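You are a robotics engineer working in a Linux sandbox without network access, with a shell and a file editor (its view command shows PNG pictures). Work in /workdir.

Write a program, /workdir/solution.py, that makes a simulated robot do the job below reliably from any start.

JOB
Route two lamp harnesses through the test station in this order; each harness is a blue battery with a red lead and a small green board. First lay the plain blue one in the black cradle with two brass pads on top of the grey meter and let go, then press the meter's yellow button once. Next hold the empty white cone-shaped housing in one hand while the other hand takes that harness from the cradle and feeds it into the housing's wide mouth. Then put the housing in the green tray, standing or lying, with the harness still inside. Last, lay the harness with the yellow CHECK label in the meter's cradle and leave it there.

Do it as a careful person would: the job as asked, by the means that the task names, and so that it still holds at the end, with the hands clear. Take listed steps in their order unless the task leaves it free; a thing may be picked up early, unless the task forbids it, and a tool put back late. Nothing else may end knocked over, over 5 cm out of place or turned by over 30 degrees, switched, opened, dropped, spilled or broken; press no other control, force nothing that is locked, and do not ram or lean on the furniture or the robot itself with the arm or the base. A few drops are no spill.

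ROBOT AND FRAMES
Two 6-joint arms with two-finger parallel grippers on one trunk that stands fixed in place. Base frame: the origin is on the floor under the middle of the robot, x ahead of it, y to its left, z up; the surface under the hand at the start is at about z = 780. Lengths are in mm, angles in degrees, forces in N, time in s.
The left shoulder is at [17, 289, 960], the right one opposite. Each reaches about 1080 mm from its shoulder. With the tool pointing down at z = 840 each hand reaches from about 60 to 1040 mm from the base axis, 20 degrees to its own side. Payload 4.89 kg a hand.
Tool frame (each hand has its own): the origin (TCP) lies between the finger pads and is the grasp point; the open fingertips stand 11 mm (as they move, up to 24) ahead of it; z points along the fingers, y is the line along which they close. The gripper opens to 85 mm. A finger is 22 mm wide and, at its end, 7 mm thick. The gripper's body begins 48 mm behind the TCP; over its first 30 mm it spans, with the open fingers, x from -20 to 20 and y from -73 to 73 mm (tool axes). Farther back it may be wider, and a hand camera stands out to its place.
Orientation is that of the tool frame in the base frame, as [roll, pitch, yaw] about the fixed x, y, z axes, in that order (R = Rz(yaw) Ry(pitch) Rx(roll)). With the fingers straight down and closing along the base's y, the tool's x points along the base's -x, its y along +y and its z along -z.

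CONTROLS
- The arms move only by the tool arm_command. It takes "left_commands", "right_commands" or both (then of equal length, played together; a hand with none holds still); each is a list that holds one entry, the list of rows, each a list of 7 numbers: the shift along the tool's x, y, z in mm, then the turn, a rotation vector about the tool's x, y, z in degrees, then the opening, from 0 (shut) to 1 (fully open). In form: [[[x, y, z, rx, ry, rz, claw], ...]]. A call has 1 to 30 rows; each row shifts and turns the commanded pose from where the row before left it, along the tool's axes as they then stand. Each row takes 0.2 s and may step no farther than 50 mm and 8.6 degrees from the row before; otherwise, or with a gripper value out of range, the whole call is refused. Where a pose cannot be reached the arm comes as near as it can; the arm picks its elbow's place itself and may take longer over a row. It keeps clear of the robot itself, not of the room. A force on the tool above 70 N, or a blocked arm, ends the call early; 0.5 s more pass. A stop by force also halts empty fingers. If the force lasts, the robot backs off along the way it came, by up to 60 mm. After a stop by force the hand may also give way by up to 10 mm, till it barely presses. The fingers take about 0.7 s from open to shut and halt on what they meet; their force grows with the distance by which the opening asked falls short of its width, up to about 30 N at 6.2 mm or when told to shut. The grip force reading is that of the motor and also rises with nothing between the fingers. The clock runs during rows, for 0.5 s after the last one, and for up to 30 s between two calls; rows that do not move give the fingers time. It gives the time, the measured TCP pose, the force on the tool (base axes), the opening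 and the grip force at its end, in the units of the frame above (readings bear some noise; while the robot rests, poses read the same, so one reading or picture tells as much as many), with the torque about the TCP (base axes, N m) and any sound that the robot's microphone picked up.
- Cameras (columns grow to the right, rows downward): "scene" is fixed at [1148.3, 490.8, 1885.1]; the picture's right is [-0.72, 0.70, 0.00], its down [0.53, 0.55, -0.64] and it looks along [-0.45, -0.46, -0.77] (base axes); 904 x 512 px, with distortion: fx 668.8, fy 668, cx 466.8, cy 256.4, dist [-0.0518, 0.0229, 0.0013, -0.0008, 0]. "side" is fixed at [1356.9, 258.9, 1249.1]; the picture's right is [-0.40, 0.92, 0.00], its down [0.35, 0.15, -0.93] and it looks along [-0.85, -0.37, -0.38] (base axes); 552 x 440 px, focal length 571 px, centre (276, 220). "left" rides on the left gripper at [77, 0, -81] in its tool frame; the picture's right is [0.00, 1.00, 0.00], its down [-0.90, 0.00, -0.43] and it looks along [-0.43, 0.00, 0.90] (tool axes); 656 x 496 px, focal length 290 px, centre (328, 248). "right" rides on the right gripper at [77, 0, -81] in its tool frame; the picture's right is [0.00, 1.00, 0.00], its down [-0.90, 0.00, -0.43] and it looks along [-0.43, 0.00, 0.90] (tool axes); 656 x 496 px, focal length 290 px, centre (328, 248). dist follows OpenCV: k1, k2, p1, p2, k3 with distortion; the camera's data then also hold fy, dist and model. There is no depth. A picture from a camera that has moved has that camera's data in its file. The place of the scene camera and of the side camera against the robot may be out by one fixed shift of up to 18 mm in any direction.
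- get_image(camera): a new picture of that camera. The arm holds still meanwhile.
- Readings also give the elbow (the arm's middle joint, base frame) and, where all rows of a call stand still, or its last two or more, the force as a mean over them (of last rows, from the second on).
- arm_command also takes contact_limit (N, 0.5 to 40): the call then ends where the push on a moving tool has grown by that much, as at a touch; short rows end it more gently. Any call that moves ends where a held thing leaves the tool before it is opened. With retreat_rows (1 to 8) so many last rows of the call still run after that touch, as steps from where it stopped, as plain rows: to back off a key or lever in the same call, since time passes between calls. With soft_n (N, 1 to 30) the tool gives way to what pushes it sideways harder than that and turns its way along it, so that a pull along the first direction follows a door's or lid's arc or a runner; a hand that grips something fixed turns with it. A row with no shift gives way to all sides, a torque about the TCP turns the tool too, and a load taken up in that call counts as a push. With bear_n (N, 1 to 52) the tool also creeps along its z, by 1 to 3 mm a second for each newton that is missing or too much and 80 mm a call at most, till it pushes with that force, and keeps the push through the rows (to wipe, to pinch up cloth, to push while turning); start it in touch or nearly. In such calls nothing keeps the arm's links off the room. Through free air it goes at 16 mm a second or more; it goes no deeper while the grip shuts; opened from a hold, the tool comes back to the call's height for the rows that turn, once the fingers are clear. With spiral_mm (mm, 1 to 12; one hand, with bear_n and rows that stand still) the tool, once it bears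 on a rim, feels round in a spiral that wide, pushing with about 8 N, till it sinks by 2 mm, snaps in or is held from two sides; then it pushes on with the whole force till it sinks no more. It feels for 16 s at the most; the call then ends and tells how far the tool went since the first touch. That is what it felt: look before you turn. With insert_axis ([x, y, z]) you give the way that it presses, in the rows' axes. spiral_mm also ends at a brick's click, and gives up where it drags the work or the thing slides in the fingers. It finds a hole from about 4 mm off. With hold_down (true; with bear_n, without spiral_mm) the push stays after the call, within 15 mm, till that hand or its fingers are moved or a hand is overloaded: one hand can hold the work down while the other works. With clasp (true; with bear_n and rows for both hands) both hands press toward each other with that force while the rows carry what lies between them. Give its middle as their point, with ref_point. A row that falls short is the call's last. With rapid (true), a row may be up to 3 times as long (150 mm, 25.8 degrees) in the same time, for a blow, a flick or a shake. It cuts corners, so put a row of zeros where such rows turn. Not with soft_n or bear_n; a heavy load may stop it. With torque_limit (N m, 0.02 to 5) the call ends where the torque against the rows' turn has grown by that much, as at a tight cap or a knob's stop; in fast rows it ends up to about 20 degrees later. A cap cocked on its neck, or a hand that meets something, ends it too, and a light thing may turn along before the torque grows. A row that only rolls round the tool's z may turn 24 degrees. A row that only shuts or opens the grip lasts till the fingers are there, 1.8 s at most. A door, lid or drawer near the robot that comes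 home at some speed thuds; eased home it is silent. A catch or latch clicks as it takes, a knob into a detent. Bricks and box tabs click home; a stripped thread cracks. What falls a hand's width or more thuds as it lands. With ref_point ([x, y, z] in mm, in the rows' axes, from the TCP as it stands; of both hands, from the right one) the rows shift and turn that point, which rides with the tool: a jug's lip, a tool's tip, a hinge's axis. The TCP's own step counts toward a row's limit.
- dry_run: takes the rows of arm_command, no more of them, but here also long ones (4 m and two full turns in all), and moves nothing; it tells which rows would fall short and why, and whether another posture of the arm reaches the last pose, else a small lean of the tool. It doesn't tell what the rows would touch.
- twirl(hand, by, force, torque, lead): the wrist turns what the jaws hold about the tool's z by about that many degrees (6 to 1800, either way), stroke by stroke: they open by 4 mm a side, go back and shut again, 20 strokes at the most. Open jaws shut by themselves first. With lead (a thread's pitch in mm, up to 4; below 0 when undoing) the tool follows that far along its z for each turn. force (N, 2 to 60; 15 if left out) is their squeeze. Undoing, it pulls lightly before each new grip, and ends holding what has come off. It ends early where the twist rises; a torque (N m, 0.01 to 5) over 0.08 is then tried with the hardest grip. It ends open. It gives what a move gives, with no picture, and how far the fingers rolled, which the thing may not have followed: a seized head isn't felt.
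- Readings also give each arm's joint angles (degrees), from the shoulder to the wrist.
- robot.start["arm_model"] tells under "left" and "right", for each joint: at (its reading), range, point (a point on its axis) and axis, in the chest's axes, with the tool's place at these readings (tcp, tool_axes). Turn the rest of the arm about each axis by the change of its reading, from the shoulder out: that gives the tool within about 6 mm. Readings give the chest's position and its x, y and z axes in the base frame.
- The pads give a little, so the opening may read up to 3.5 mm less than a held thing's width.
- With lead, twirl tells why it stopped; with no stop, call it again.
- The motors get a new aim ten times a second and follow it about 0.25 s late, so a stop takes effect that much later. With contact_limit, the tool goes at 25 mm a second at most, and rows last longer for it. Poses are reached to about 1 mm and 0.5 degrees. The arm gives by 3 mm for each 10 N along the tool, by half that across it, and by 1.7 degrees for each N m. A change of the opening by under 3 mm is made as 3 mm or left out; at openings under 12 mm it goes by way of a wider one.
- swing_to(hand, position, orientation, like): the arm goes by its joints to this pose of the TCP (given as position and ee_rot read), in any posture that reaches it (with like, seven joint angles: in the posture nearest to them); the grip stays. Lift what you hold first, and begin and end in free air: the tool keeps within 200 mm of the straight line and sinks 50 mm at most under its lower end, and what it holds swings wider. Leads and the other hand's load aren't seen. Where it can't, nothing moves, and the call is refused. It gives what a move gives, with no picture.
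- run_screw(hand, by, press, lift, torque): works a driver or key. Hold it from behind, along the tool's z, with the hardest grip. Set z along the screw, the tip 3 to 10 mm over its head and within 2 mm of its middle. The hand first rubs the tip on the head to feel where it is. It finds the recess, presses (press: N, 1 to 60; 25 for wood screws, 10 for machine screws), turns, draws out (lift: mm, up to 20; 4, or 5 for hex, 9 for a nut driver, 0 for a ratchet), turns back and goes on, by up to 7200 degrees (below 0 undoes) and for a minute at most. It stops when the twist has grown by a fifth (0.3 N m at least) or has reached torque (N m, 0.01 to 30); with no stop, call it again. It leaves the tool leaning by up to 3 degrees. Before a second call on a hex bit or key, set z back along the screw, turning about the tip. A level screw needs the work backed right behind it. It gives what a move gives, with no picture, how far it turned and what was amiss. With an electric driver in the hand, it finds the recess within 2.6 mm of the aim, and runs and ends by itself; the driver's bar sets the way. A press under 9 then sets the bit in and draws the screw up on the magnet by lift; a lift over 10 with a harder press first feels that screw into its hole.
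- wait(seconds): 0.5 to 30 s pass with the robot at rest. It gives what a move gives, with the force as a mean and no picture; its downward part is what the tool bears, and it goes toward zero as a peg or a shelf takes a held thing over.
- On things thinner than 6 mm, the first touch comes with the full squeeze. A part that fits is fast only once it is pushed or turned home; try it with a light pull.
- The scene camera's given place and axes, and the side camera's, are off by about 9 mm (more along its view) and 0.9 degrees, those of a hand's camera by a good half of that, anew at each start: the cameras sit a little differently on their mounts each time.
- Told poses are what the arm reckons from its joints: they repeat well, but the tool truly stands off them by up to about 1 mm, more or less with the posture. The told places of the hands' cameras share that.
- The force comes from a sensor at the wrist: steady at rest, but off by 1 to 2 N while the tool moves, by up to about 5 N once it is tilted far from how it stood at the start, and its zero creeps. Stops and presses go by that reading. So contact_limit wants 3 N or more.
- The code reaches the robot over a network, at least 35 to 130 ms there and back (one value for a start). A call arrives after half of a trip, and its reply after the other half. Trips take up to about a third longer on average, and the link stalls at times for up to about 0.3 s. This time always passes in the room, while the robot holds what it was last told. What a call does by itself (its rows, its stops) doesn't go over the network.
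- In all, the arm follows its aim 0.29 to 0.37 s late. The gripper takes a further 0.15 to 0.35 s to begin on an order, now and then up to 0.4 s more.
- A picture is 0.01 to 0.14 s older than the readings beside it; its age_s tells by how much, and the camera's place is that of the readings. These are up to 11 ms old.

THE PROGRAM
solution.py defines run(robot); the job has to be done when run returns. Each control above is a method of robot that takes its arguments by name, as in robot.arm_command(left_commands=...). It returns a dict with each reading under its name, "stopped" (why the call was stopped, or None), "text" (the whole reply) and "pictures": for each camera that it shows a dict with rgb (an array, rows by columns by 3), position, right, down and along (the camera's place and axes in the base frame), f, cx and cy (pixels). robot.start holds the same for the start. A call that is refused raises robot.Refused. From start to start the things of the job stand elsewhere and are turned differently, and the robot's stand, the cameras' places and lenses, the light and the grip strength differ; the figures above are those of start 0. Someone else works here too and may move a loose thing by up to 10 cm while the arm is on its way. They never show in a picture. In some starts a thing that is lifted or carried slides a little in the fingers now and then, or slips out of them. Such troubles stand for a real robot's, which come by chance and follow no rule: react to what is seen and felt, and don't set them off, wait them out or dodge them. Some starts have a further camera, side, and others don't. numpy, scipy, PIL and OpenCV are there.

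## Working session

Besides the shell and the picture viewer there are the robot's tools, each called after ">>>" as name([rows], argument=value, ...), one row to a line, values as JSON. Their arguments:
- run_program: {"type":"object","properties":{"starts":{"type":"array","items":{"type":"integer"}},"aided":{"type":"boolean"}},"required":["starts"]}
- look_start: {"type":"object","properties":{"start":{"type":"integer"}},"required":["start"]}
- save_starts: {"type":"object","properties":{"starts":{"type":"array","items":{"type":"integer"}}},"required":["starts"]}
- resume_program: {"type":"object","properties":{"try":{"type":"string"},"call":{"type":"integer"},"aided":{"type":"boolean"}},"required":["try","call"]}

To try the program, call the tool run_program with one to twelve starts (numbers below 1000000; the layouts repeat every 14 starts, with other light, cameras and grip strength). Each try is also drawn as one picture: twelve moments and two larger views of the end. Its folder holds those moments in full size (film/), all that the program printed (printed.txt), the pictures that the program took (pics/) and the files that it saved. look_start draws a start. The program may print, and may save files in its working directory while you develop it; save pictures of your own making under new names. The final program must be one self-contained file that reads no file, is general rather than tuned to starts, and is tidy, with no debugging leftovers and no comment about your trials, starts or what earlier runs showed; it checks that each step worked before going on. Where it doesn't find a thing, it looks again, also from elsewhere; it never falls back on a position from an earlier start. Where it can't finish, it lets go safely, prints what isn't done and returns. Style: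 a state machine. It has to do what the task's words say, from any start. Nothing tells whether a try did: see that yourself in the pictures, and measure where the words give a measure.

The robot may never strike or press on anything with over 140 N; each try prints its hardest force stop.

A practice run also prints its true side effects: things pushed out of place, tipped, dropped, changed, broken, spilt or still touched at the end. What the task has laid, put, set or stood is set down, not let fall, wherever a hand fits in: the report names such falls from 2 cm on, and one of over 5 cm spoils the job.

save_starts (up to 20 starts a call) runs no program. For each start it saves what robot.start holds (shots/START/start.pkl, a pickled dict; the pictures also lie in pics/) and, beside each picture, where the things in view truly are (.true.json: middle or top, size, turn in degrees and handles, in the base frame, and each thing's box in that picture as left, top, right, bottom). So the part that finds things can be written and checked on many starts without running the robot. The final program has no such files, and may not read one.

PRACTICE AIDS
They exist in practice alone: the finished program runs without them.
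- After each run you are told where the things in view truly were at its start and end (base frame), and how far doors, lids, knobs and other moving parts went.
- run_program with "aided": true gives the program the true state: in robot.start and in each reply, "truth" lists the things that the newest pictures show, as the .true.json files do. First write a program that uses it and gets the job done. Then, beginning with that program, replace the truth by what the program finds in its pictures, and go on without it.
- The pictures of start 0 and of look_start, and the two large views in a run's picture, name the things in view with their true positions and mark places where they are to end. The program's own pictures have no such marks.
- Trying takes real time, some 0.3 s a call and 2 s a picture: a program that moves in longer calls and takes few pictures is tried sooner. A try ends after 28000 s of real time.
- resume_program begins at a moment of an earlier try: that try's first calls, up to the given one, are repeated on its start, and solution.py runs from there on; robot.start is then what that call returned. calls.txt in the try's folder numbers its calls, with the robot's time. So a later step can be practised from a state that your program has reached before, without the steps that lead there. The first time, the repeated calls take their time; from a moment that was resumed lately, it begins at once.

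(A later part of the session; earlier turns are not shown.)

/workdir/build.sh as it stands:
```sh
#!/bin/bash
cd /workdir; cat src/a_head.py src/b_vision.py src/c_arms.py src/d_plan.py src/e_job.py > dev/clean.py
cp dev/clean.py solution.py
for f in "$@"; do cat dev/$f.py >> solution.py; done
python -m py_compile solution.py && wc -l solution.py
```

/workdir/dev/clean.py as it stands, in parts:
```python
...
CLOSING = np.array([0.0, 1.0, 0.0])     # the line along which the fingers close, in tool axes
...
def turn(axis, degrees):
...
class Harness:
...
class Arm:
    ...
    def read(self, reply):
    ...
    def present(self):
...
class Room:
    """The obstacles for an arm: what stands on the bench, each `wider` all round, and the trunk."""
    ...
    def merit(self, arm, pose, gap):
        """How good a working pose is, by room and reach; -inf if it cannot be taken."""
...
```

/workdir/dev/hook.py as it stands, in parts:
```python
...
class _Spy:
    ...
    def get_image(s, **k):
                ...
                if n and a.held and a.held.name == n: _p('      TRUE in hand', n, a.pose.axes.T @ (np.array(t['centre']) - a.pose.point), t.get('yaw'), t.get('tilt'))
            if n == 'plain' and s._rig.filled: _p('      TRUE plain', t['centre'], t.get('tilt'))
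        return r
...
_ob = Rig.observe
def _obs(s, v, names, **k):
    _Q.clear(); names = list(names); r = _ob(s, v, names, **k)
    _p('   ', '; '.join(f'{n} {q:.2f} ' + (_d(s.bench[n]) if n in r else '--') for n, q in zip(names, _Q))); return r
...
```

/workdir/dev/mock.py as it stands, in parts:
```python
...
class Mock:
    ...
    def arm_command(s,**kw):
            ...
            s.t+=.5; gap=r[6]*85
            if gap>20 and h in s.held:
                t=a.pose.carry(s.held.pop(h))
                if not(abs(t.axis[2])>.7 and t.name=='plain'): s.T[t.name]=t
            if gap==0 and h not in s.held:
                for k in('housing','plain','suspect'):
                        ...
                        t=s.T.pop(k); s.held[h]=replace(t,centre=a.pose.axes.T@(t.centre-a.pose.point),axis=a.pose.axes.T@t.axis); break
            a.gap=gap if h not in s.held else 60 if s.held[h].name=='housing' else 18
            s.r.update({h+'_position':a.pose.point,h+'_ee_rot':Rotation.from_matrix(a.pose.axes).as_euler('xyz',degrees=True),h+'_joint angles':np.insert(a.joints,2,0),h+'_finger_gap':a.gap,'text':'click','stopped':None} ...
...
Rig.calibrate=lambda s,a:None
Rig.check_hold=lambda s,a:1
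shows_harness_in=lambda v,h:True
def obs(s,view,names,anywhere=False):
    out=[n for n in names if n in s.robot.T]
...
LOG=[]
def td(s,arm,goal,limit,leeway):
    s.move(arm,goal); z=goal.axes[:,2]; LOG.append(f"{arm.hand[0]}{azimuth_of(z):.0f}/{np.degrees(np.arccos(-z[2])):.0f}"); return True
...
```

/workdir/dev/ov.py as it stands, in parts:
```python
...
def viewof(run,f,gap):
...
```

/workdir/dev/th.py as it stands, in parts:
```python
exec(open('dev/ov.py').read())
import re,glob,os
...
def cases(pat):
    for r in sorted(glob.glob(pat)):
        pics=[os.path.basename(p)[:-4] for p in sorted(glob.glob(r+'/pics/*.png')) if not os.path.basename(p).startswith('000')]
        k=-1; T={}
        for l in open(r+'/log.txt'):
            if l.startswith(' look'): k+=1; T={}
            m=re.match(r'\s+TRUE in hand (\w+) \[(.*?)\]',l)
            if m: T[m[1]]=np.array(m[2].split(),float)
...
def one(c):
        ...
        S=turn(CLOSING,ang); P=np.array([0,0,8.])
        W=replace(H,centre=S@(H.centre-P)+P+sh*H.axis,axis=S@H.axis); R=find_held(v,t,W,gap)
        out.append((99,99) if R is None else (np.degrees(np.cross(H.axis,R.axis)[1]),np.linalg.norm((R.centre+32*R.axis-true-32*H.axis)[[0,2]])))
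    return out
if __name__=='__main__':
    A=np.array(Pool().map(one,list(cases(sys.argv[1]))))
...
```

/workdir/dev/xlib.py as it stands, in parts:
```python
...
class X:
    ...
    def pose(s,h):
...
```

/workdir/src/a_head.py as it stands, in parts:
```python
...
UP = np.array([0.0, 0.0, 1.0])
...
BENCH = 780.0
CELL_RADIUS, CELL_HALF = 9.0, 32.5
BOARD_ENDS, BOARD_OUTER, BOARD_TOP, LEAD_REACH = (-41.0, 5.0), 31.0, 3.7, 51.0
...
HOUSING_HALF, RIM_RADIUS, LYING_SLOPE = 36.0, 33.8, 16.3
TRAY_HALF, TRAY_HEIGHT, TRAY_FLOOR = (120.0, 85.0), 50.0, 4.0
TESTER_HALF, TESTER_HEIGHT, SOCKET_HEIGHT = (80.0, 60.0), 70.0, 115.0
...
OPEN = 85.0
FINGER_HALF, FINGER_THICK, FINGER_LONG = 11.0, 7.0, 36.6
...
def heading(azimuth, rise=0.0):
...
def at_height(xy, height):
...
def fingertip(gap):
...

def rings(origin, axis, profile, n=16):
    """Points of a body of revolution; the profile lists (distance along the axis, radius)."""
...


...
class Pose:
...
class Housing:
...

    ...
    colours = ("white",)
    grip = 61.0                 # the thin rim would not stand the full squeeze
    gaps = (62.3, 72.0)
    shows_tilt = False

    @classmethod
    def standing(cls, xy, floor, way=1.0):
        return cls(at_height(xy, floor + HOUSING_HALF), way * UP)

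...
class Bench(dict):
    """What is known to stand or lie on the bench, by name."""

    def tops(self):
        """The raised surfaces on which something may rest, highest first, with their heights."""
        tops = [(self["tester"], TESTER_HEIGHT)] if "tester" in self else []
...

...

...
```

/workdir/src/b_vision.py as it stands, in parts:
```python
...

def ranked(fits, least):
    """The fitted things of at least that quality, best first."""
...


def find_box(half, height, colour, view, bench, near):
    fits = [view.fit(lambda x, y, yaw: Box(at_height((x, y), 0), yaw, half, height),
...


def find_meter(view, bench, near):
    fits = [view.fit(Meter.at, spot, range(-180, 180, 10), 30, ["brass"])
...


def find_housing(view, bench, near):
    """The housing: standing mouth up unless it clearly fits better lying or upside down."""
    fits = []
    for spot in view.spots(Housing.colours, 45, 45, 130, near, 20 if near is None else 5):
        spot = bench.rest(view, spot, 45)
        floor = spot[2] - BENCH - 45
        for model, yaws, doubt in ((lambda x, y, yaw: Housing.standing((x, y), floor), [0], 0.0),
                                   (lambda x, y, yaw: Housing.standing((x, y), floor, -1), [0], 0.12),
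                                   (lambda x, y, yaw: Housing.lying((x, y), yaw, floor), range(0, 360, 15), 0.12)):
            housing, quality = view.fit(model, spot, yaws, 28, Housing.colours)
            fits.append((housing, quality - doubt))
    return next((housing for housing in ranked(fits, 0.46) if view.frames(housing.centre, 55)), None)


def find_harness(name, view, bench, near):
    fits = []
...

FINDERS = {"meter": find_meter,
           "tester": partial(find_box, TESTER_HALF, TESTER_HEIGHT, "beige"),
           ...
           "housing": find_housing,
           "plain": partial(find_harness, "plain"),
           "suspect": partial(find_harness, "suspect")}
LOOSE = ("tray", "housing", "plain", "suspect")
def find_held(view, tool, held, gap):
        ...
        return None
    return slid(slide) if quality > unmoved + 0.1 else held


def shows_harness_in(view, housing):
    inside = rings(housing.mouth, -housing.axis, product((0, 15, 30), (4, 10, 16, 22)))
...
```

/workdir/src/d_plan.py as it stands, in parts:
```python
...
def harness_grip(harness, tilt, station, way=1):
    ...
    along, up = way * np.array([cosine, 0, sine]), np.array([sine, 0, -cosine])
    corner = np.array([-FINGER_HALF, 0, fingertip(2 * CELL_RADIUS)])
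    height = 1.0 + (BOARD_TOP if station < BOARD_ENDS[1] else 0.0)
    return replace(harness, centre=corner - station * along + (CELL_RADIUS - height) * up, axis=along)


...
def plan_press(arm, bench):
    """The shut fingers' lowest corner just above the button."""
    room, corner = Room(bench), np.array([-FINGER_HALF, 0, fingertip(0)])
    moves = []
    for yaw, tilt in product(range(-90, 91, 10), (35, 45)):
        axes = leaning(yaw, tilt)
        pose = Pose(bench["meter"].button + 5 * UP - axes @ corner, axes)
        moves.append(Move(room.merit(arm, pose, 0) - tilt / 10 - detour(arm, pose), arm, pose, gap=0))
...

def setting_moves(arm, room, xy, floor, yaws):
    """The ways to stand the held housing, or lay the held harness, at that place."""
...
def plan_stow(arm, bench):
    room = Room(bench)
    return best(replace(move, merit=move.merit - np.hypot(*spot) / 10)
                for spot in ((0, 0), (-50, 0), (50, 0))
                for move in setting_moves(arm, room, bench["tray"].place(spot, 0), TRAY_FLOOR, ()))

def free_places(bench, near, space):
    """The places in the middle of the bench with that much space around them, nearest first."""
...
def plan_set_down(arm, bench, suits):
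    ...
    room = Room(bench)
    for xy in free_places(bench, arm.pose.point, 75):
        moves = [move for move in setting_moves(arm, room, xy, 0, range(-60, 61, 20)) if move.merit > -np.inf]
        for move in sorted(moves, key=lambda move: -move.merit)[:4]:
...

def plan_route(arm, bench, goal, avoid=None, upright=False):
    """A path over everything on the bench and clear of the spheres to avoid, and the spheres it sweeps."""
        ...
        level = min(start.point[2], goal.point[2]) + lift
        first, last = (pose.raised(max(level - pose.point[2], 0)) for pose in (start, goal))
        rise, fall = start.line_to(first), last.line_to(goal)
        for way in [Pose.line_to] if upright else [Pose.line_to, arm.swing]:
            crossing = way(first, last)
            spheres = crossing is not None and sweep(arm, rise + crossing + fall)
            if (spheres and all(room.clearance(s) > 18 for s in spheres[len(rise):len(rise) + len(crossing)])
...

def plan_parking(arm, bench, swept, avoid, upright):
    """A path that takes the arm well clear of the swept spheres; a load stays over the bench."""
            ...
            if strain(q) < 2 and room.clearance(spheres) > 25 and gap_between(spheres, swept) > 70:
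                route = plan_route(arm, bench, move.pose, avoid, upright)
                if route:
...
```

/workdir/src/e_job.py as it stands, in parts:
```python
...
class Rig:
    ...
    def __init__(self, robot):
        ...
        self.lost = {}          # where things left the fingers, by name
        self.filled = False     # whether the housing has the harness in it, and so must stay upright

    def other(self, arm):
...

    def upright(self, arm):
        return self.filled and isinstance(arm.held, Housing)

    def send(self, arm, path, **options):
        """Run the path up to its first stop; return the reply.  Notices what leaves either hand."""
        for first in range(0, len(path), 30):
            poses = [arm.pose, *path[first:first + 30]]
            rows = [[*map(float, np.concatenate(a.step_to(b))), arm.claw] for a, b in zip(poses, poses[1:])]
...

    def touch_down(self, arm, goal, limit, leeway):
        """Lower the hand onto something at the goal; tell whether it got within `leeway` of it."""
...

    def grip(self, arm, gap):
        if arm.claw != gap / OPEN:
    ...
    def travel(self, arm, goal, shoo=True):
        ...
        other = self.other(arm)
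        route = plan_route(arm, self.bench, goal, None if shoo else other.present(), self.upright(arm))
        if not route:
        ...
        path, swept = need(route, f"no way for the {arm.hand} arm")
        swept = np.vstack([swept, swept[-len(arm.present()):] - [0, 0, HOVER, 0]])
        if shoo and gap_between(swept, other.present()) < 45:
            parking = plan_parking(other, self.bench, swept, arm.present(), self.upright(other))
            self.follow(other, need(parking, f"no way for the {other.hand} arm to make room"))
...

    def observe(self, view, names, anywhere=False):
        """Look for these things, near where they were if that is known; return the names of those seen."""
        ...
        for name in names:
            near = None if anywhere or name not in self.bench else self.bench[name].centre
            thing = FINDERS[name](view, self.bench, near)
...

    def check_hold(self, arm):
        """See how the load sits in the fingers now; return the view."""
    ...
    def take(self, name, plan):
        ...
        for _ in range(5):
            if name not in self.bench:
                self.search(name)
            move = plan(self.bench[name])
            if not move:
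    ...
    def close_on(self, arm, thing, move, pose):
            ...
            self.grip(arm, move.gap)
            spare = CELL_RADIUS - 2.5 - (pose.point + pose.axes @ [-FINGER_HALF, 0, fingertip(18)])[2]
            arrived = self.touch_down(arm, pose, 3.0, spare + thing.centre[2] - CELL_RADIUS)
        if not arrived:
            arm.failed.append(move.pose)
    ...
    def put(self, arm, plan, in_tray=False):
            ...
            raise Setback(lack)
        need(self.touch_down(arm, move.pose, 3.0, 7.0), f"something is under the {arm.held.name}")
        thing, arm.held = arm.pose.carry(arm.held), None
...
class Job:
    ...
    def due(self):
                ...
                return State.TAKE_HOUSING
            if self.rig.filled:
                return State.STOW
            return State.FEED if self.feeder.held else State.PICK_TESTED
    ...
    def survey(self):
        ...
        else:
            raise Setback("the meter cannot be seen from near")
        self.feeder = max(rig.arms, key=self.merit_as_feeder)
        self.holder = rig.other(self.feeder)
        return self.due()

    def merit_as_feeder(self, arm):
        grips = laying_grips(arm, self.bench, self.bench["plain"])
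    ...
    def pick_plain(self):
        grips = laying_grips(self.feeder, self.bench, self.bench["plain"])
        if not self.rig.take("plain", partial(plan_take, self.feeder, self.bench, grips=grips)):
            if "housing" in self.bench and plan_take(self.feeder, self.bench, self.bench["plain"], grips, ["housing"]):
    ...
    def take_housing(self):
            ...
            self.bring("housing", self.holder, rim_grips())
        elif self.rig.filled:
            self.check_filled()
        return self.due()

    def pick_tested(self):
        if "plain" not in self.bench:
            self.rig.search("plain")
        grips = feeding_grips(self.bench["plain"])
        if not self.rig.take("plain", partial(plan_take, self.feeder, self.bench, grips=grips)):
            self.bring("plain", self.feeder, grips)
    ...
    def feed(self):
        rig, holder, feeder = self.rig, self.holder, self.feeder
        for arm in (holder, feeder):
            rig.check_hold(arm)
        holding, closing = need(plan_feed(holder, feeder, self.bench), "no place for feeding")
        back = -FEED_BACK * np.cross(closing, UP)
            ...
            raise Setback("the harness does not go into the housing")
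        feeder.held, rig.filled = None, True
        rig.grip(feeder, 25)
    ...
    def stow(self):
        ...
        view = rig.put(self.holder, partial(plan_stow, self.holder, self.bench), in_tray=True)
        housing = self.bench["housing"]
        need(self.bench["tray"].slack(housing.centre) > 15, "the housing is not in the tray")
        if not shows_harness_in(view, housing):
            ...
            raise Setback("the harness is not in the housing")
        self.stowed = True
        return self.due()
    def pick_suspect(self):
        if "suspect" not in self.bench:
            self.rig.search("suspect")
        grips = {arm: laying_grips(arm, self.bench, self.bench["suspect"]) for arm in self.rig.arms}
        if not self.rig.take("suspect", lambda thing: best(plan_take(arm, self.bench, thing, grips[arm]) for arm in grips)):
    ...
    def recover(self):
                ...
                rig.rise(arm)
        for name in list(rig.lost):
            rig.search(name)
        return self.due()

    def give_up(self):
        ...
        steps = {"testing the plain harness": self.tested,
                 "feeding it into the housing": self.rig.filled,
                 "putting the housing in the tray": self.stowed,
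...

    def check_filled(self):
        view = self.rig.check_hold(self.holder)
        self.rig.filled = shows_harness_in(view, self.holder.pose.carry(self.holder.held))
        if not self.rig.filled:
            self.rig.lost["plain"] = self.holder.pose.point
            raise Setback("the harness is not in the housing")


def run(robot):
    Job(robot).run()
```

View /workdir/v/a.png

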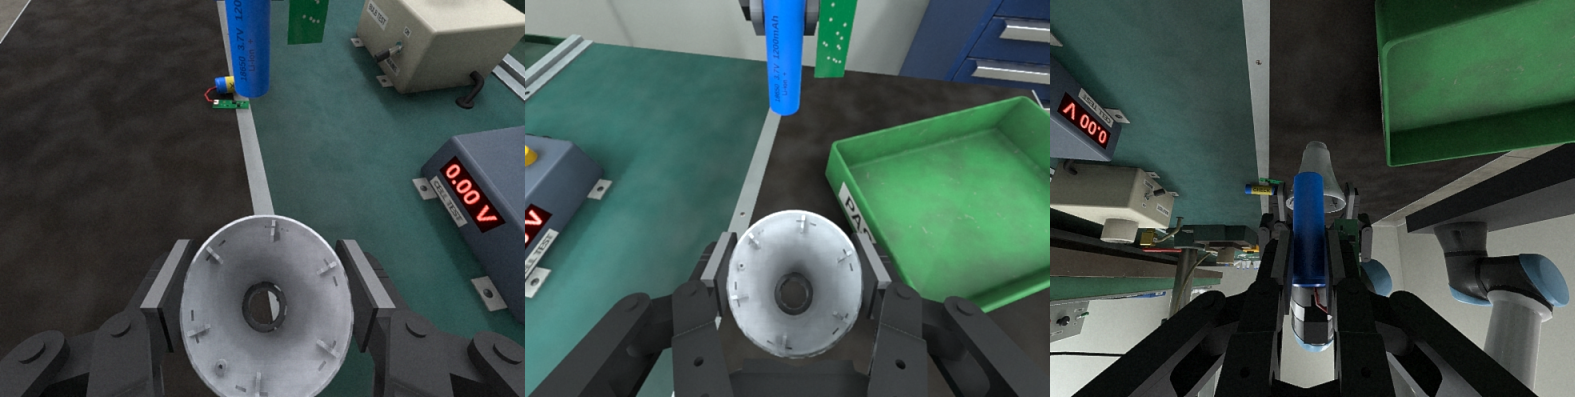

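```bash
cd /workdir; python - <<'E'
def edit(p, *pairs):
    s=open(p).read()
    for a,b in pairs:
        if isinstance(a,tuple):
            i=s.index(a[0]); j=s.index(a[1],i); s=s[:i]+b+s[j:]
        else:
            assert s.count(a)==1,(p,a,s.count(a)); s=s.replace(a,b)
    open(p,'w').write(s)
open('dev/ed.py','w').write('''def edit(p, *pairs):
    s=open(p).read()
    for a,b in pairs:
        if isinstance(a,tuple):
            i=s.index(a[0]); j=s.index(a[1],i) if a[1] else len(s); s=s[:i]+b+s[j:]
        else:
            assert s.count(a)==1,(p,a,s.count(a)); s=s.replace(a,b)
    open(p,'w').write(s)
''')
edit('src/a_head.py',
('''def rings(origin''','''def lowest_corner(gap):
    """The corner of the fingertips that is lowest when the tool leans, in tool axes."""
    return np.array([-FINGER_HALF, 0, fingertip(gap)])


def rings(origin'''),
('grip = 61.0  ','grip = 59.5  '),('gaps = (62.3, 72.0)','gaps = (60.8, 72.0)'),
('''    def standing(cls, xy, floor, way=1.0):
        return cls(at_height(xy, floor + HOUSING_HALF), way * UP)''','''    def standing(cls, xy, floor):
        return cls(at_height(xy, floor + HOUSING_HALF), UP)'''),
('''    """What is known to stand or lie on the bench, by name."""
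''','''    """What is known to stand or lie on the bench, by name."""

    filled = False              # whether the housing, wherever it is, has the harness in it
'''))
edit('src/b_vision.py',
(('def find_box(','def find_meter('),'''def find_boxes(view, near, half, height, colour):
    return ranked([view.fit(lambda x, y, yaw: Box(at_height((x, y), 0), yaw, half, height),
                            spot, range(0, 180, 10), 0.75 * half[0], [colour])
                   for spot in view.spots([colour], height / 2, 2 * half[1], 4.5 * half[0], near, 4)], 0.63)


def find_tray(view, bench, near):
    return first(find_boxes(view, near, TRAY_HALF, TRAY_HEIGHT, "green"))


def find_tester(view, bench, near):
    """The bulb tester, an obstacle; the floor has its colour too, so it counts only beside the meter."""
    return first(box for box in find_boxes(view, near, TESTER_HALF, TESTER_HEIGHT, "beige")
                 if "meter" in bench and np.linalg.norm(box.centre - bench["meter"].centre) < 400)


'''),
('def ranked(fits, least):','''def first(items):
    return next(iter(items), None)


def ranked(fits, least):'''),
(('def find_housing(','def find_harness('),'''def find_housing(view, bench, near):
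    """The housing, standing or lying; it is taken to be as it was unless the other clearly fits better."""
    fits, slope = [], bench["housing"].axis[2] if "housing" in bench else 1.0
    for spot in view.spots(Housing.colours, 45, 45, 130, near, 20 if near is None else 5):
        spot = bench.rest(view, spot, 45)
        floor = spot[2] - BENCH - 45
        for model, yaws in ((lambda x, y, yaw: Housing.standing((x, y), floor), [0]),
                            (lambda x, y, yaw: Housing.lying((x, y), yaw, floor), range(0, 360, 15))):
            housing, quality = view.fit(model, spot, yaws, 28, Housing.colours)
            fits.append((housing, quality - 0.12 * (abs(housing.axis[2] - slope) > 0.4)))
    return first(housing for housing in ranked(fits, 0.46) if view.frames(housing.centre, 55))


'''),
(('FINDERS = {','           "plain": partial'),'''FINDERS = {"meter": find_meter, "tester": find_tester, "tray": find_tray, "housing": find_housing,
'''),
('''           "plain": partial(find_harness, "plain"),
           "suspect": partial(find_harness, "suspect")}''','''           "plain": partial(find_harness, "plain"), "suspect": partial(find_harness, "suspect")}'''))
edit('src/d_plan.py',
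('''    corner = np.array([-FINGER_HALF, 0, fingertip(2 * CELL_RADIUS)])
    height = 1.0 + (BOARD_TOP if station < BOARD_ENDS[1] else 0.0)
    return replace(harness, centre=corner - station * along + (CELL_RADIUS - height) * up, axis=along)''',
'''    height = 1.0 + (BOARD_TOP if station < BOARD_ENDS[1] else 0.0)
    centre = lowest_corner(2 * CELL_RADIUS) - station * along + (CELL_RADIUS - height) * up
    return replace(harness, centre=centre, axis=along)'''),
('''    room, corner = Room(bench), np.array([-FINGER_HALF, 0, fingertip(0)])
    moves = []
''','''    room, moves = Room(bench), []
'''),('5 * UP - axes @ corner, axes','5 * UP - axes @ lowest_corner(0), axes'),
(('def setting_moves(','def free_places('),'''def setting_moves(arm, bench, xy):
    """The ways to set down what is held at that place.

    The empty housing is stood up.  Filled it is top-heavy on its narrow neck, so then it is laid down.
    """
    held, room, floor = arm.held, Room(bench), bench.floor_under(at_height(xy, 0))
    if held.name == "housing":
        gap, poses = OPEN, [
            Pose.bringing(held, Housing.lying(xy, yaw, floor) if bench.filled else Housing.standing(xy, floor),
                          heading(yaw - 90)) for yaw in range(0, 360, 15)]
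    else:
        gap, poses = WIDE, [
            lying_pose(held, replace(held, centre=at_height(xy, floor + CELL_RADIUS), axis=heading(yaw)))
            for yaw in range(-60, 61, 20)]
    return [Move(room.merit(arm, pose, gap) - detour(arm, pose), arm, pose, held, gap) for pose in poses]


def plan_stow(arm, bench):
    return best(replace(move, merit=move.merit - abs(along) / 10) for along in (0, -40, 40)
                for move in setting_moves(arm, bench, bench["tray"].place((along, 0), 0)))


'''),
('''    room = Room(bench)
    for xy in free_places(bench, arm.pose.point, 75):
        moves = [move for move in setting_moves(arm, room, xy, 0, range(-60, 61, 20)) if move.merit > -np.inf]''',
'''    for xy in free_places(bench, arm.pose.point, 75):
        moves = [move for move in setting_moves(arm, bench, xy) if move.merit > -np.inf]'''),
('def plan_route(arm, bench, goal, avoid=None, upright=False):','''def spills(arm, bench, path):
    """Whether the path would tip the filled housing's mouth lower than it is when the housing lies."""
    return (bench.filled and isinstance(arm.held, Housing)
            and any(pose.carry(arm.held).axis[2] < heading(0, LYING_SLOPE - 6)[2] for pose in path))


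def plan_route(arm, bench, goal, avoid=None):'''),
('''        first, last = (pose.raised(max(level - pose.point[2], 0)) for pose in (start, goal))
        rise, fall = start.line_to(first), last.line_to(goal)
        for way in [Pose.line_to] if upright else [Pose.line_to, arm.swing]:
            crossing = way(first, last)
            spheres = crossing is not None and sweep(arm, rise + crossing + fall)''',
'''        over_start, over_goal = (pose.raised(max(level - pose.point[2], 0)) for pose in (start, goal))
        rise, fall = start.line_to(over_start), over_goal.line_to(goal)
        for way in (Pose.line_to, arm.swing):
            crossing = way(over_start, over_goal)
            spheres = crossing is not None and not spills(arm, bench, crossing) and sweep(arm, rise + crossing + fall)'''),
('def plan_parking(arm, bench, swept, avoid, upright):','def plan_parking(arm, bench, swept, avoid):'),
('move.pose, avoid, upright)','move.pose, avoid)'))
edit('src/e_job.py',
('''        self.filled = False     # whether the housing has the harness in it, and so must stay upright
''',''),
(('    def upright(self, arm):','    def send('),''),
('''        for first in range(0, len(path), 30):
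            poses = [arm.pose, *path[first:first + 30]]''','''        for k in range(0, len(path), 30):
            poses = [arm.pose, *path[k:k + 30]]'''),
(('    def touch_down(','    def grip('),'''    def touch_down(self, arm, goal, leeway):
        """Lower the hand until it touches; tell whether that was no more than `leeway` above the goal."""
        self.move(arm, goal.raised(HOVER))
        self.feel(arm, goal.raised(12), 6.0, 5.0)
        for force in (3.0, 6.0):
            if arm.pose.point[2] < goal.point[2] + 20:
                self.feel(arm, goal.raised(-8), force)
            if arm.pose.point[2] < goal.point[2] + leeway:
                self.send(arm, [arm.pose.raised(0.8)])
                return True
        return False

'''),
('other.present(), self.upright(arm))','other.present())'),
('arm.present(), self.upright(other))','arm.present())'),
('''    def observe(self, view, names, anywhere=False):''','''    def observe(self, view, names):'''),
('''near = None if anywhere or name not in self.bench else self.bench[name].centre''','''near = self.bench[name].centre if name in self.bench else None'''),
('''    def check_hold(self, arm):''','''    def locate(self, name):
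        if name not in self.bench:
            self.search(name)
        return self.bench[name]

    def check_hold(self, arm):'''),
('''            if name not in self.bench:
                self.search(name)
            move = plan(self.bench[name])''','''            move = plan(self.locate(name))'''),
(('            spare = CELL_RADIUS - 2.5','        if not arrived:'),'''            corner = pose.point + pose.axes @ lowest_corner(2 * CELL_RADIUS)
            arrived = self.touch_down(arm, pose, thing.centre[2] - 2.5 - corner[2])     # to below the axis
'''),
('self.touch_down(arm, move.pose, 3.0, 7.0)','self.touch_down(arm, move.pose, 9.0)'),
('''            if self.rig.filled:
                return State.STOW''','''            if self.bench.filled:
                return State.STOW'''),
('''            if name not in self.bench:
                rig.search(name)
        for distance''','''            rig.locate(name)
        for distance'''),
('''            raise Setback("the meter cannot be seen from near")
''','''            raise Setback("the meter cannot be seen from near")
        for aside in (250, -250):
            view = "tester" not in self.bench and rig.look_at(rig.arms, self.bench["meter"].body.place((0, aside), 0), 360)
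            if view:
                rig.observe(view, ["tester"])
'''),
('''        grips = laying_grips(self.feeder, self.bench, self.bench["plain"])
        if not self.rig.take''','''        grips = laying_grips(self.feeder, self.bench, self.rig.locate("plain"))
        if not self.rig.take'''),
('''        elif self.rig.filled:
            self.check_filled()
''','''        elif self.bench.filled:
            self.check_filled()
'''),
('''        if "plain" not in self.bench:
            self.rig.search("plain")
        grips = feeding_grips(self.bench["plain"])
''','''        if "plain" not in self.bench and self.check_filled():
            return self.due()
        grips = feeding_grips(self.rig.locate("plain"))
'''),
('feeder.held, rig.filled = None, True','feeder.held = None'),
('''        self.check_filled()
        return self.due()

    def stow(''','''        need(self.check_filled(), "the harness is not in the housing")
        return self.due()

    def stow('''),
(('        housing = self.bench["housing"]\n','        self.stowed = True'),'''        need(self.bench["tray"].slack(self.bench["housing"].centre) > 15, "the housing is not in the tray")
        if not shows_harness_in(view, self.bench["housing"]):
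            view = rig.look_at([self.holder], self.bench["housing"].mouth, 220)
            need(view and rig.observe(view, ["housing"]) and shows_harness_in(view, self.bench["housing"]),
                 "the harness is not to be seen in the housing")
'''),
('''        if "suspect" not in self.bench:
            self.rig.search("suspect")
        grips = {arm: laying_grips(arm, self.bench, self.bench["suspect"]) for arm in self.rig.arms}''',
'''        grips = {arm: laying_grips(arm, self.bench, self.rig.locate("suspect")) for arm in self.rig.arms}'''),
('''        for name in list(rig.lost):
            rig.search(name)
''','''        if "housing" in rig.lost:
            rig.search("housing")
'''),
('"feeding it into the housing": self.rig.filled','"feeding it into the housing": self.bench.filled'),
(('    def check_filled(self):','def run(robot):'),'''    def check_filled(self):
        """Look into the held housing; tell whether the harness is there."""
        view = self.rig.check_hold(self.holder)
        self.bench.filled = shows_harness_in(view, self.holder.pose.carry(self.holder.held))
        if not self.bench.filled:
            self.rig.lost.setdefault("plain", self.holder.pose.point)
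        return self.bench.filled


'''))
E
sed -i 's/s._rig.filled/s._rig.bench.filled/' dev/hook.py; ./build.sh hook
for P in "0 2 3 1.03" "0 3 4 1.03" ; do echo $P; P=$P python dev/th.py 'runs/013_*' | sed 's/turn//' | tr -s ' ' | tr '\n' ';'; echo; done
```

```text
1568 solution.py
0 2 3 1.03
same [0. 2.3 4.9] tip [1.2 2.6 3.3];+8mm [ 3.7 9.9 18.3] tip [ 3. 6.7 10.9];-8mm [ 2.1 4.9 15.6] tip [2.5 5.6 8. ];+12 [ 8.2 12.8 15.3] tip [ 5.4 12.4 14.2];-12 [11.4 16.6 21.2] tip [ 4.3 7.3 19.3];+25 [18.1 25.1 30.8] tip [10.7 20. 23.4];-25 [17.9 23. 26.1] tip [ 5.9 8.3 20.1];
0 3 4 1.03
same [ 0. 3.4 12.2] tip [1.3 2.8 4.9];+8mm [ 4.1 15.1 21.5] tip [ 3.9 8. 12.4];-8mm [ 4.1 14.9 21.9] tip [ 2.7 6.8 12.4];+12 [ 7.5 14.7 21.5] tip [ 5.3 12. 16.8];-12 [10. 16.3 21.6] tip [3.9 7.2 8. ];+25 [14.5 23.3 38.6] tip [ 7.8 17.5 23.3];-25 [16. 22.8 40.8] tip [ 4.9 7.8 18. ];
```

```bash
cd /workdir; python - <<'E'
import sys; sys.path.insert(0,'dev'); from ed import edit
edit('src/e_job.py',('''        feeder.held = None
''','''        feeder.held, self.bench.filled = None, True
'''))
E
cat > dev/th2.py <<'E'
exec(open('dev/ov.py').read())
import re,glob,os
from multiprocessing import Pool
WT,WS,B2=[float(x) for x in os.environ['P'].split()]
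def find_held(views, tool, held, gap):
    views = [view.unmasked() for view in views]
    squeeze = np.array([1, gap / np.ptp(np.vstack(held.parts())[:, 1]), 1]); P=np.array([0,0,8.])
    def slid(x):
        spin = turn(CLOSING, x[3] * held.shows_tilt)
        return replace(held, centre=spin @ (held.centre-P)+P + x[:3] * [1, 0, 1], axis=spin @ held.axis)
    def score(band, x):
        parts = [tool.point + (part * squeeze + x[1] * CLOSING) @ tool.axes.T for part in slid(x).parts()]
        return np.mean([view.contrast(parts, held.colours, band*b,least_seen=.3) for view,b in zip(views,(1,B2))]) - 0.01 * np.linalg.norm(x / [WS, 2, WS, WT])
    grid = np.array(list(product(range(-15, 16, 5), [0], range(-15, 16, 5), range(-30, 31, 10))), float)
    slide = max(grid, key=partial(score, 6.0))
    for band in (5.0, 2.0):
        slide, quality = climb(partial(score, band), slide, np.array([0.6, 0.2, 0.6, 1.0]) * band, 0.05)
    return slid(slide)
def cases(pat):
    for r in sorted(glob.glob(pat)):
        pics=[os.path.basename(p)[:-4] for p in sorted(glob.glob(r+'/pics/*.png')) if not os.path.basename(p).startswith('000')]
        k=-1; T={}; n=0; on=False
        for l in open(r+'/log.txt'):
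            if l.startswith('FEED'): on=True
            if l.startswith(' look'): k+=1; T={}
            m=re.match(r'\s+TRUE in hand (\w+) \[(.*?)\]',l)
            if m: T[m[1]]=np.array(m[2].split(),float)
            m=re.match(r'\s+held plain \[(.*?)\] -> .*gap (\S+)',l)
            if m and on:
                n+=1
                if n==2: yield r,pics[k],pics[k-1],np.array(m[1].split(),float),T['plain'],float(m[2])
def one(c):
    r,f,f2,est,true,gap=c
    v,t=viewof(r,f,18); v2,_=viewof(r,f2,64)
    G=[h for h,_ in feeding_grips(Harness(np.zeros(3),UP,'plain'))]
    H=replace(min(G,key=lambda h:np.linalg.norm(h.centre-est)),centre=est); out=[]
    for ang,sh in [(0,0),(0,8),(0,-8),(12,0),(-12,0),(25,0),(-25,0)]:
        S=turn(CLOSING,ang); P=np.array([0,0,8.])
        W=replace(H,centre=S@(H.centre-P)+P+sh*H.axis,axis=S@H.axis); R=find_held([v,v2],t,W,gap)
        out.append((99,99) if R is None else (np.degrees(np.cross(H.axis,R.axis)[1]),np.linalg.norm((R.centre+32*R.axis-true-32*H.axis)[[0,2]])))
    return out
if __name__=='__main__':
    A=np.array(Pool().map(one,list(cases(sys.argv[1]))))
    for k,n in enumerate(['same','+8mm','-8mm','+12','-12','+25','-25']):
        print(n,'turn',np.percentile(np.abs(A[:,k,0]),[50,90,100]).round(1),'tip',np.percentile(A[:,k,1],[50,90,100]).round(1))
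E
for P in "4 3 1" "4 3 2" "8 3 2" "2 3 2"; do echo $P; P=$P python dev/th2.py 'runs/013_*' | sed 's/turn//' | tr -s ' ' | tr '\n' ';'; echo; done
```

```text
4 3 1
same [1.3 4.3 5.6] tip [3.2 4.4 6.1];+8mm [4.3 7. 7.4] tip [3.2 5.9 6.2];-8mm [1.9 4.5 5.6] tip [3.1 4.5 6.6];+12 [3.2 5.5 6.1] tip [3.2 4.3 5.5];-12 [ 6.9 8.7 10. ] tip [4.3 6.1 7.2];+25 [2.9 4.2 7.8] tip [3.3 4.2 5.5];-25 [12.4 16.1 18.7] tip [5.2 7.1 7.2];
4 3 2
same [2.2 4.4 5.3] tip [2.3 4.1 4.5];+8mm [4.3 6.6 7.1] tip [2.6 4.9 6.3];-8mm [2.8 5.3 5.8] tip [3. 4.7 5.2];+12 [1. 2.8 6.3] tip [2.3 3.9 4.8];-12 [ 9.1 11.1 12.3] tip [4.7 6.9 7.9];+25 [4.2 8.7 9.4] tip [2.3 3.3 3.4];-25 [13.1 14.4 16.4] tip [4.9 7. 9.4];
8 3 2
same [2.9 5.2 8.2] tip [2.6 4.6 5.1];+8mm [ 7.5 9.4 10.1] tip [4.1 5.6 7.2];-8mm [ 3.3 8.5 10.2] tip [3.3 5. 5.9];+12 [ 3. 8.7 10.1] tip [3.5 5.2 7.1];-12 [ 6.9 8.4 10.2] tip [3.7 5.8 7.3];+25 [ 3. 8.7 10.2] tip [3. 5. 7.1];-25 [ 9.8 12.6 14.5] tip [4.5 7. 8.4];
2 3 2
same [1.1 1.9 2.4] tip [2.1 4. 4.4];+8mm [2.6 3.2 6.6] tip [2.5 4.9 5.4];-8mm [1.3 2.3 3.5] tip [2.3 4. 4.6];+12 [5.3 7.5 7.7] tip [2.1 3.1 4.1];-12 [10.5 11.4 12.2] tip [5.2 7.4 8.7];+25 [13.1 16.5 17.1] tip [3.3 5.9 6. ];-25 [16.5 19.3 21.6] tip [6.4 8.3 9.3];
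```

```bash
cd /workdir; python - <<'E'
import sys; sys.path.insert(0,'dev'); from ed import edit
edit('src/b_vision.py',(('def find_held(','def shows_harness_in'),'''def find_held(views, tool, held, gap):
    """How a held thing sits now (in tool axes), or None if it is not to be seen between the fingers.

    The hand's own view shows a shift well but a tilt poorly, so small slides are taken as likelier.
    """
    views = [view.unmasked() for view in views]     # its outline runs right along the fingers
    squeeze, pads = np.array([1, gap / np.ptp(np.vstack(held.parts())[:, 1]), 1]), np.array([0, 0, 8.0])

    def slid(x):
        spin = turn(CLOSING, x[3] * held.shows_tilt)
        return replace(held, centre=pads + spin @ (held.centre - pads) + x[:3] * [1, 0, 1], axis=spin @ held.axis)

    def score(band, x):
        parts = [tool.point + (part * squeeze + x[1] * CLOSING) @ tool.axes.T for part in slid(x).parts()]
        contrast = np.mean([view.contrast(parts, held.colours, band, least_seen=0.3) for view in views])
        return contrast - 0.1 * np.log1p(np.linalg.norm(x / [30, 20, 30, 22]))

    shifts, tilts = range(-15, 16, 5), range(-60, 61, 10) if held.shows_tilt else [0]
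    slide = max(np.array(list(product(shifts, [0], shifts, tilts)), float), key=partial(score, 6.0))
    for band in (5.0, 2.0):
        slide, quality = climb(partial(score, band), slide, np.array([0.6, 0.2, 0.6, 1.0]) * band, 0.05)
    unmoved = max(score(2.0, np.array([x, y, 0, 0])) for x, y in product((-1, 0, 1), (-1.6, -0.8, 0, 0.8, 1.6)))
    if quality < 0.25:
        return None
    return slid(slide) if quality > unmoved + 0.08 else held


'''))
edit('src/e_job.py',('''    def check_hold(self, arm):
        """See how the load sits in the fingers now; return the view."""
        view = self.look(arm.hand)
        arm.held = find_held(view, arm.pose''','''    def check_hold(self, arm, *more_views):
        """See how the load sits in the fingers now; return the hand's view."""
        view = self.look(arm.hand)
        arm.held = find_held([view, *more_views], arm.pose'''),
('''        for arm in (holder, feeder):
            rig.check_hold(arm)
        housing = holder''','''        rig.check_hold(feeder, rig.check_hold(holder))
        housing = holder'''))
edit('dev/mock.py',("Rig.check_hold=lambda s,a:1","Rig.check_hold=lambda s,a,*v:1\nshows_tray=lambda v,t:True"),
("if gap>20 and h in s.held:","if h in s.held and gap>(70 if s.held[h].name=='housing' else 20):"),
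("if gap==0 and h not in s.held:","if (gap==0 or abs(gap-59.5)<.1) and h not in s.held:"),
("60 if s.held[h].name=='housing' else 18","63 if s.held[h].name=='housing' else 18"),
("def td(s,arm,goal,limit,leeway):","def td(s,arm,goal,leeway):"),
("def obs(s,view,names,anywhere=False):","def obs(s,view,names):"))
edit('dev/hook.py',("def _obs(s, v, names, **k):","def _obs(s, v, names):"),("_ob(s, v, names, **k)","_ob(s, v, names)"))
E
sed -i 's/find_held(v,t,W,gap)/find_held([v],t,W,gap)/' dev/th.py; ./build.sh hook; python dev/th.py 'runs/013_*' | sed 's/turn//' | tr -s ' ' | tr '\n' ';'; echo; python dev/mock.py 0 14
```

```text
1571 solution.py
same [ 0. 8.2 18.4] tip [ 1.5 3.4 11.2];+8mm [ 3.9 17.1 24.2] tip [ 3.6 8.8 18.2];-8mm [ 3.6 16.6 23.1] tip [ 3.1 6.8 12.8];+12 [ 8.1 16.3 39.5] tip [ 5.2 12.7 21. ];-12 [ 9.6 16.5 21.8] tip [ 3.2 6.5 13.9];+25 [15.6 24.2 39.4] tip [ 6.4 18.9 22.6];-25 [15.4 22.1 40.8] tip [ 4.4 7.9 18.2];
0  [12] r0/45 r80/45 Hl-80 [-18] r80/45 l-0/19 [12] r0/45 r75/45 sim 127s calls 57 sep 6 cpu 5s  
1  Hl-80 [12] r0/45 r50/45 [-18] r50/45 l75/19 [12] r0/45 r45/45 sim 129s calls 59 sep 6 cpu 4s  
2  [12] r0/45 r50/45 Hl-60 [-18] r50/45 l-45/19 [12] r0/45 r45/45 sim 134s calls 60 sep 6 cpu 4s  
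3  Hl-80 [12] r0/45 r80/45 [-18] r80/45 l-0/19 [12] r0/45 r75/45 sim 130s calls 58 sep 6 cpu 6s  
4  [12] r0/55 r50/55 Hl-70 [-18] r50/45 l90/19 [12] r0/45 r45/45 sim 137s calls 61 sep 6 cpu 4s  
5  [12] l0/45 l-90/45 Hr80 [-18] l-90/45 r-45/19 [12] r0/45 r75/45 sim 125s calls 58 sep 6 cpu 6s  
6  [12] r0/45 r60/45 Hl60 [-18] r60/45 l-0/19 [12] r0/45 r70/45 sim 145s calls 62 sep 6 cpu 5s  
7  [12] r0/45 r90/45 Hl-80 [-18] r90/45 l75/19 [12] r0/45 r75/45 sim 126s calls 57 sep 6 cpu 6s  
8  [12] r0/45 r50/45 Hr40 r60/55 Hl-60 [-18] r50/45 l120/19 [12] r0/45 r45/45 sim 150s calls 69 sep 6 cpu 4s  
9  [12] r0/45 r60/45 Hl-80 [-18] r60/45 l105/19 [12] r0/45 r70/45 sim 127s calls 59 sep 6 cpu 5s  
10  [12] r0/45 r90/45 Hl-90 [-18] r90/45 l-60/19 [12] r0/45 r75/45 sim 128s calls 59 sep 6 cpu 6s  
11  [12] r0/45 r75/45 Hl-60 [-18] r75/45 l30/19 [12] r0/45 r75/45 sim 128s calls 56 sep 6 cpu 5s  
12  [12] r0/45 r50/45 Hl-70 [-18] r50/45 l-15/19 [12] r0/45 r45/45 sim 129s calls 59 sep 6 cpu 4s  
13  [12] r0/45 r50/45 Hl-80 [-18] r50/45 l-0/19 [12] r0/45 r45/45 sim 128s calls 58 sep 6 cpu 4s  
```

```bash
cd /workdir; python - <<'E'
import sys; sys.path.insert(0,'dev'); from ed import edit
edit('src/b_vision.py',("return contrast - 0.1 * np.log1p(np.linalg.norm(x / [30, 20, 30, 22]))","return contrast - 0.01 * np.linalg.norm(x / [3, 2, 3, 2])"),("unmoved + 0.08","unmoved + 0.1"))
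E
./build.sh hook; python dev/th.py 'runs/013_*' | sed 's/turn//' | tr -s ' ' | tr '\n' ';'
```

```text
1571 solution.py
same [0. 2.2 4.8] tip [1.1 2.6 3.6];+8mm [ 3. 9.3 15.4] tip [ 2.7 7. 12.6];-8mm [ 2.6 7.8 21.7] tip [ 2.2 6.9 12.6];+12 [ 9.2 12.7 15.1] tip [ 5.3 11.7 13.6];-12 [11.1 15.2 19. ] tip [ 3.7 7.5 18. ];+25 [18.5 24.2 31.2] tip [11.5 18.8 23.9];-25 [18.5 23.7 26.3] tip [ 5.6 8.2 20.4];
```

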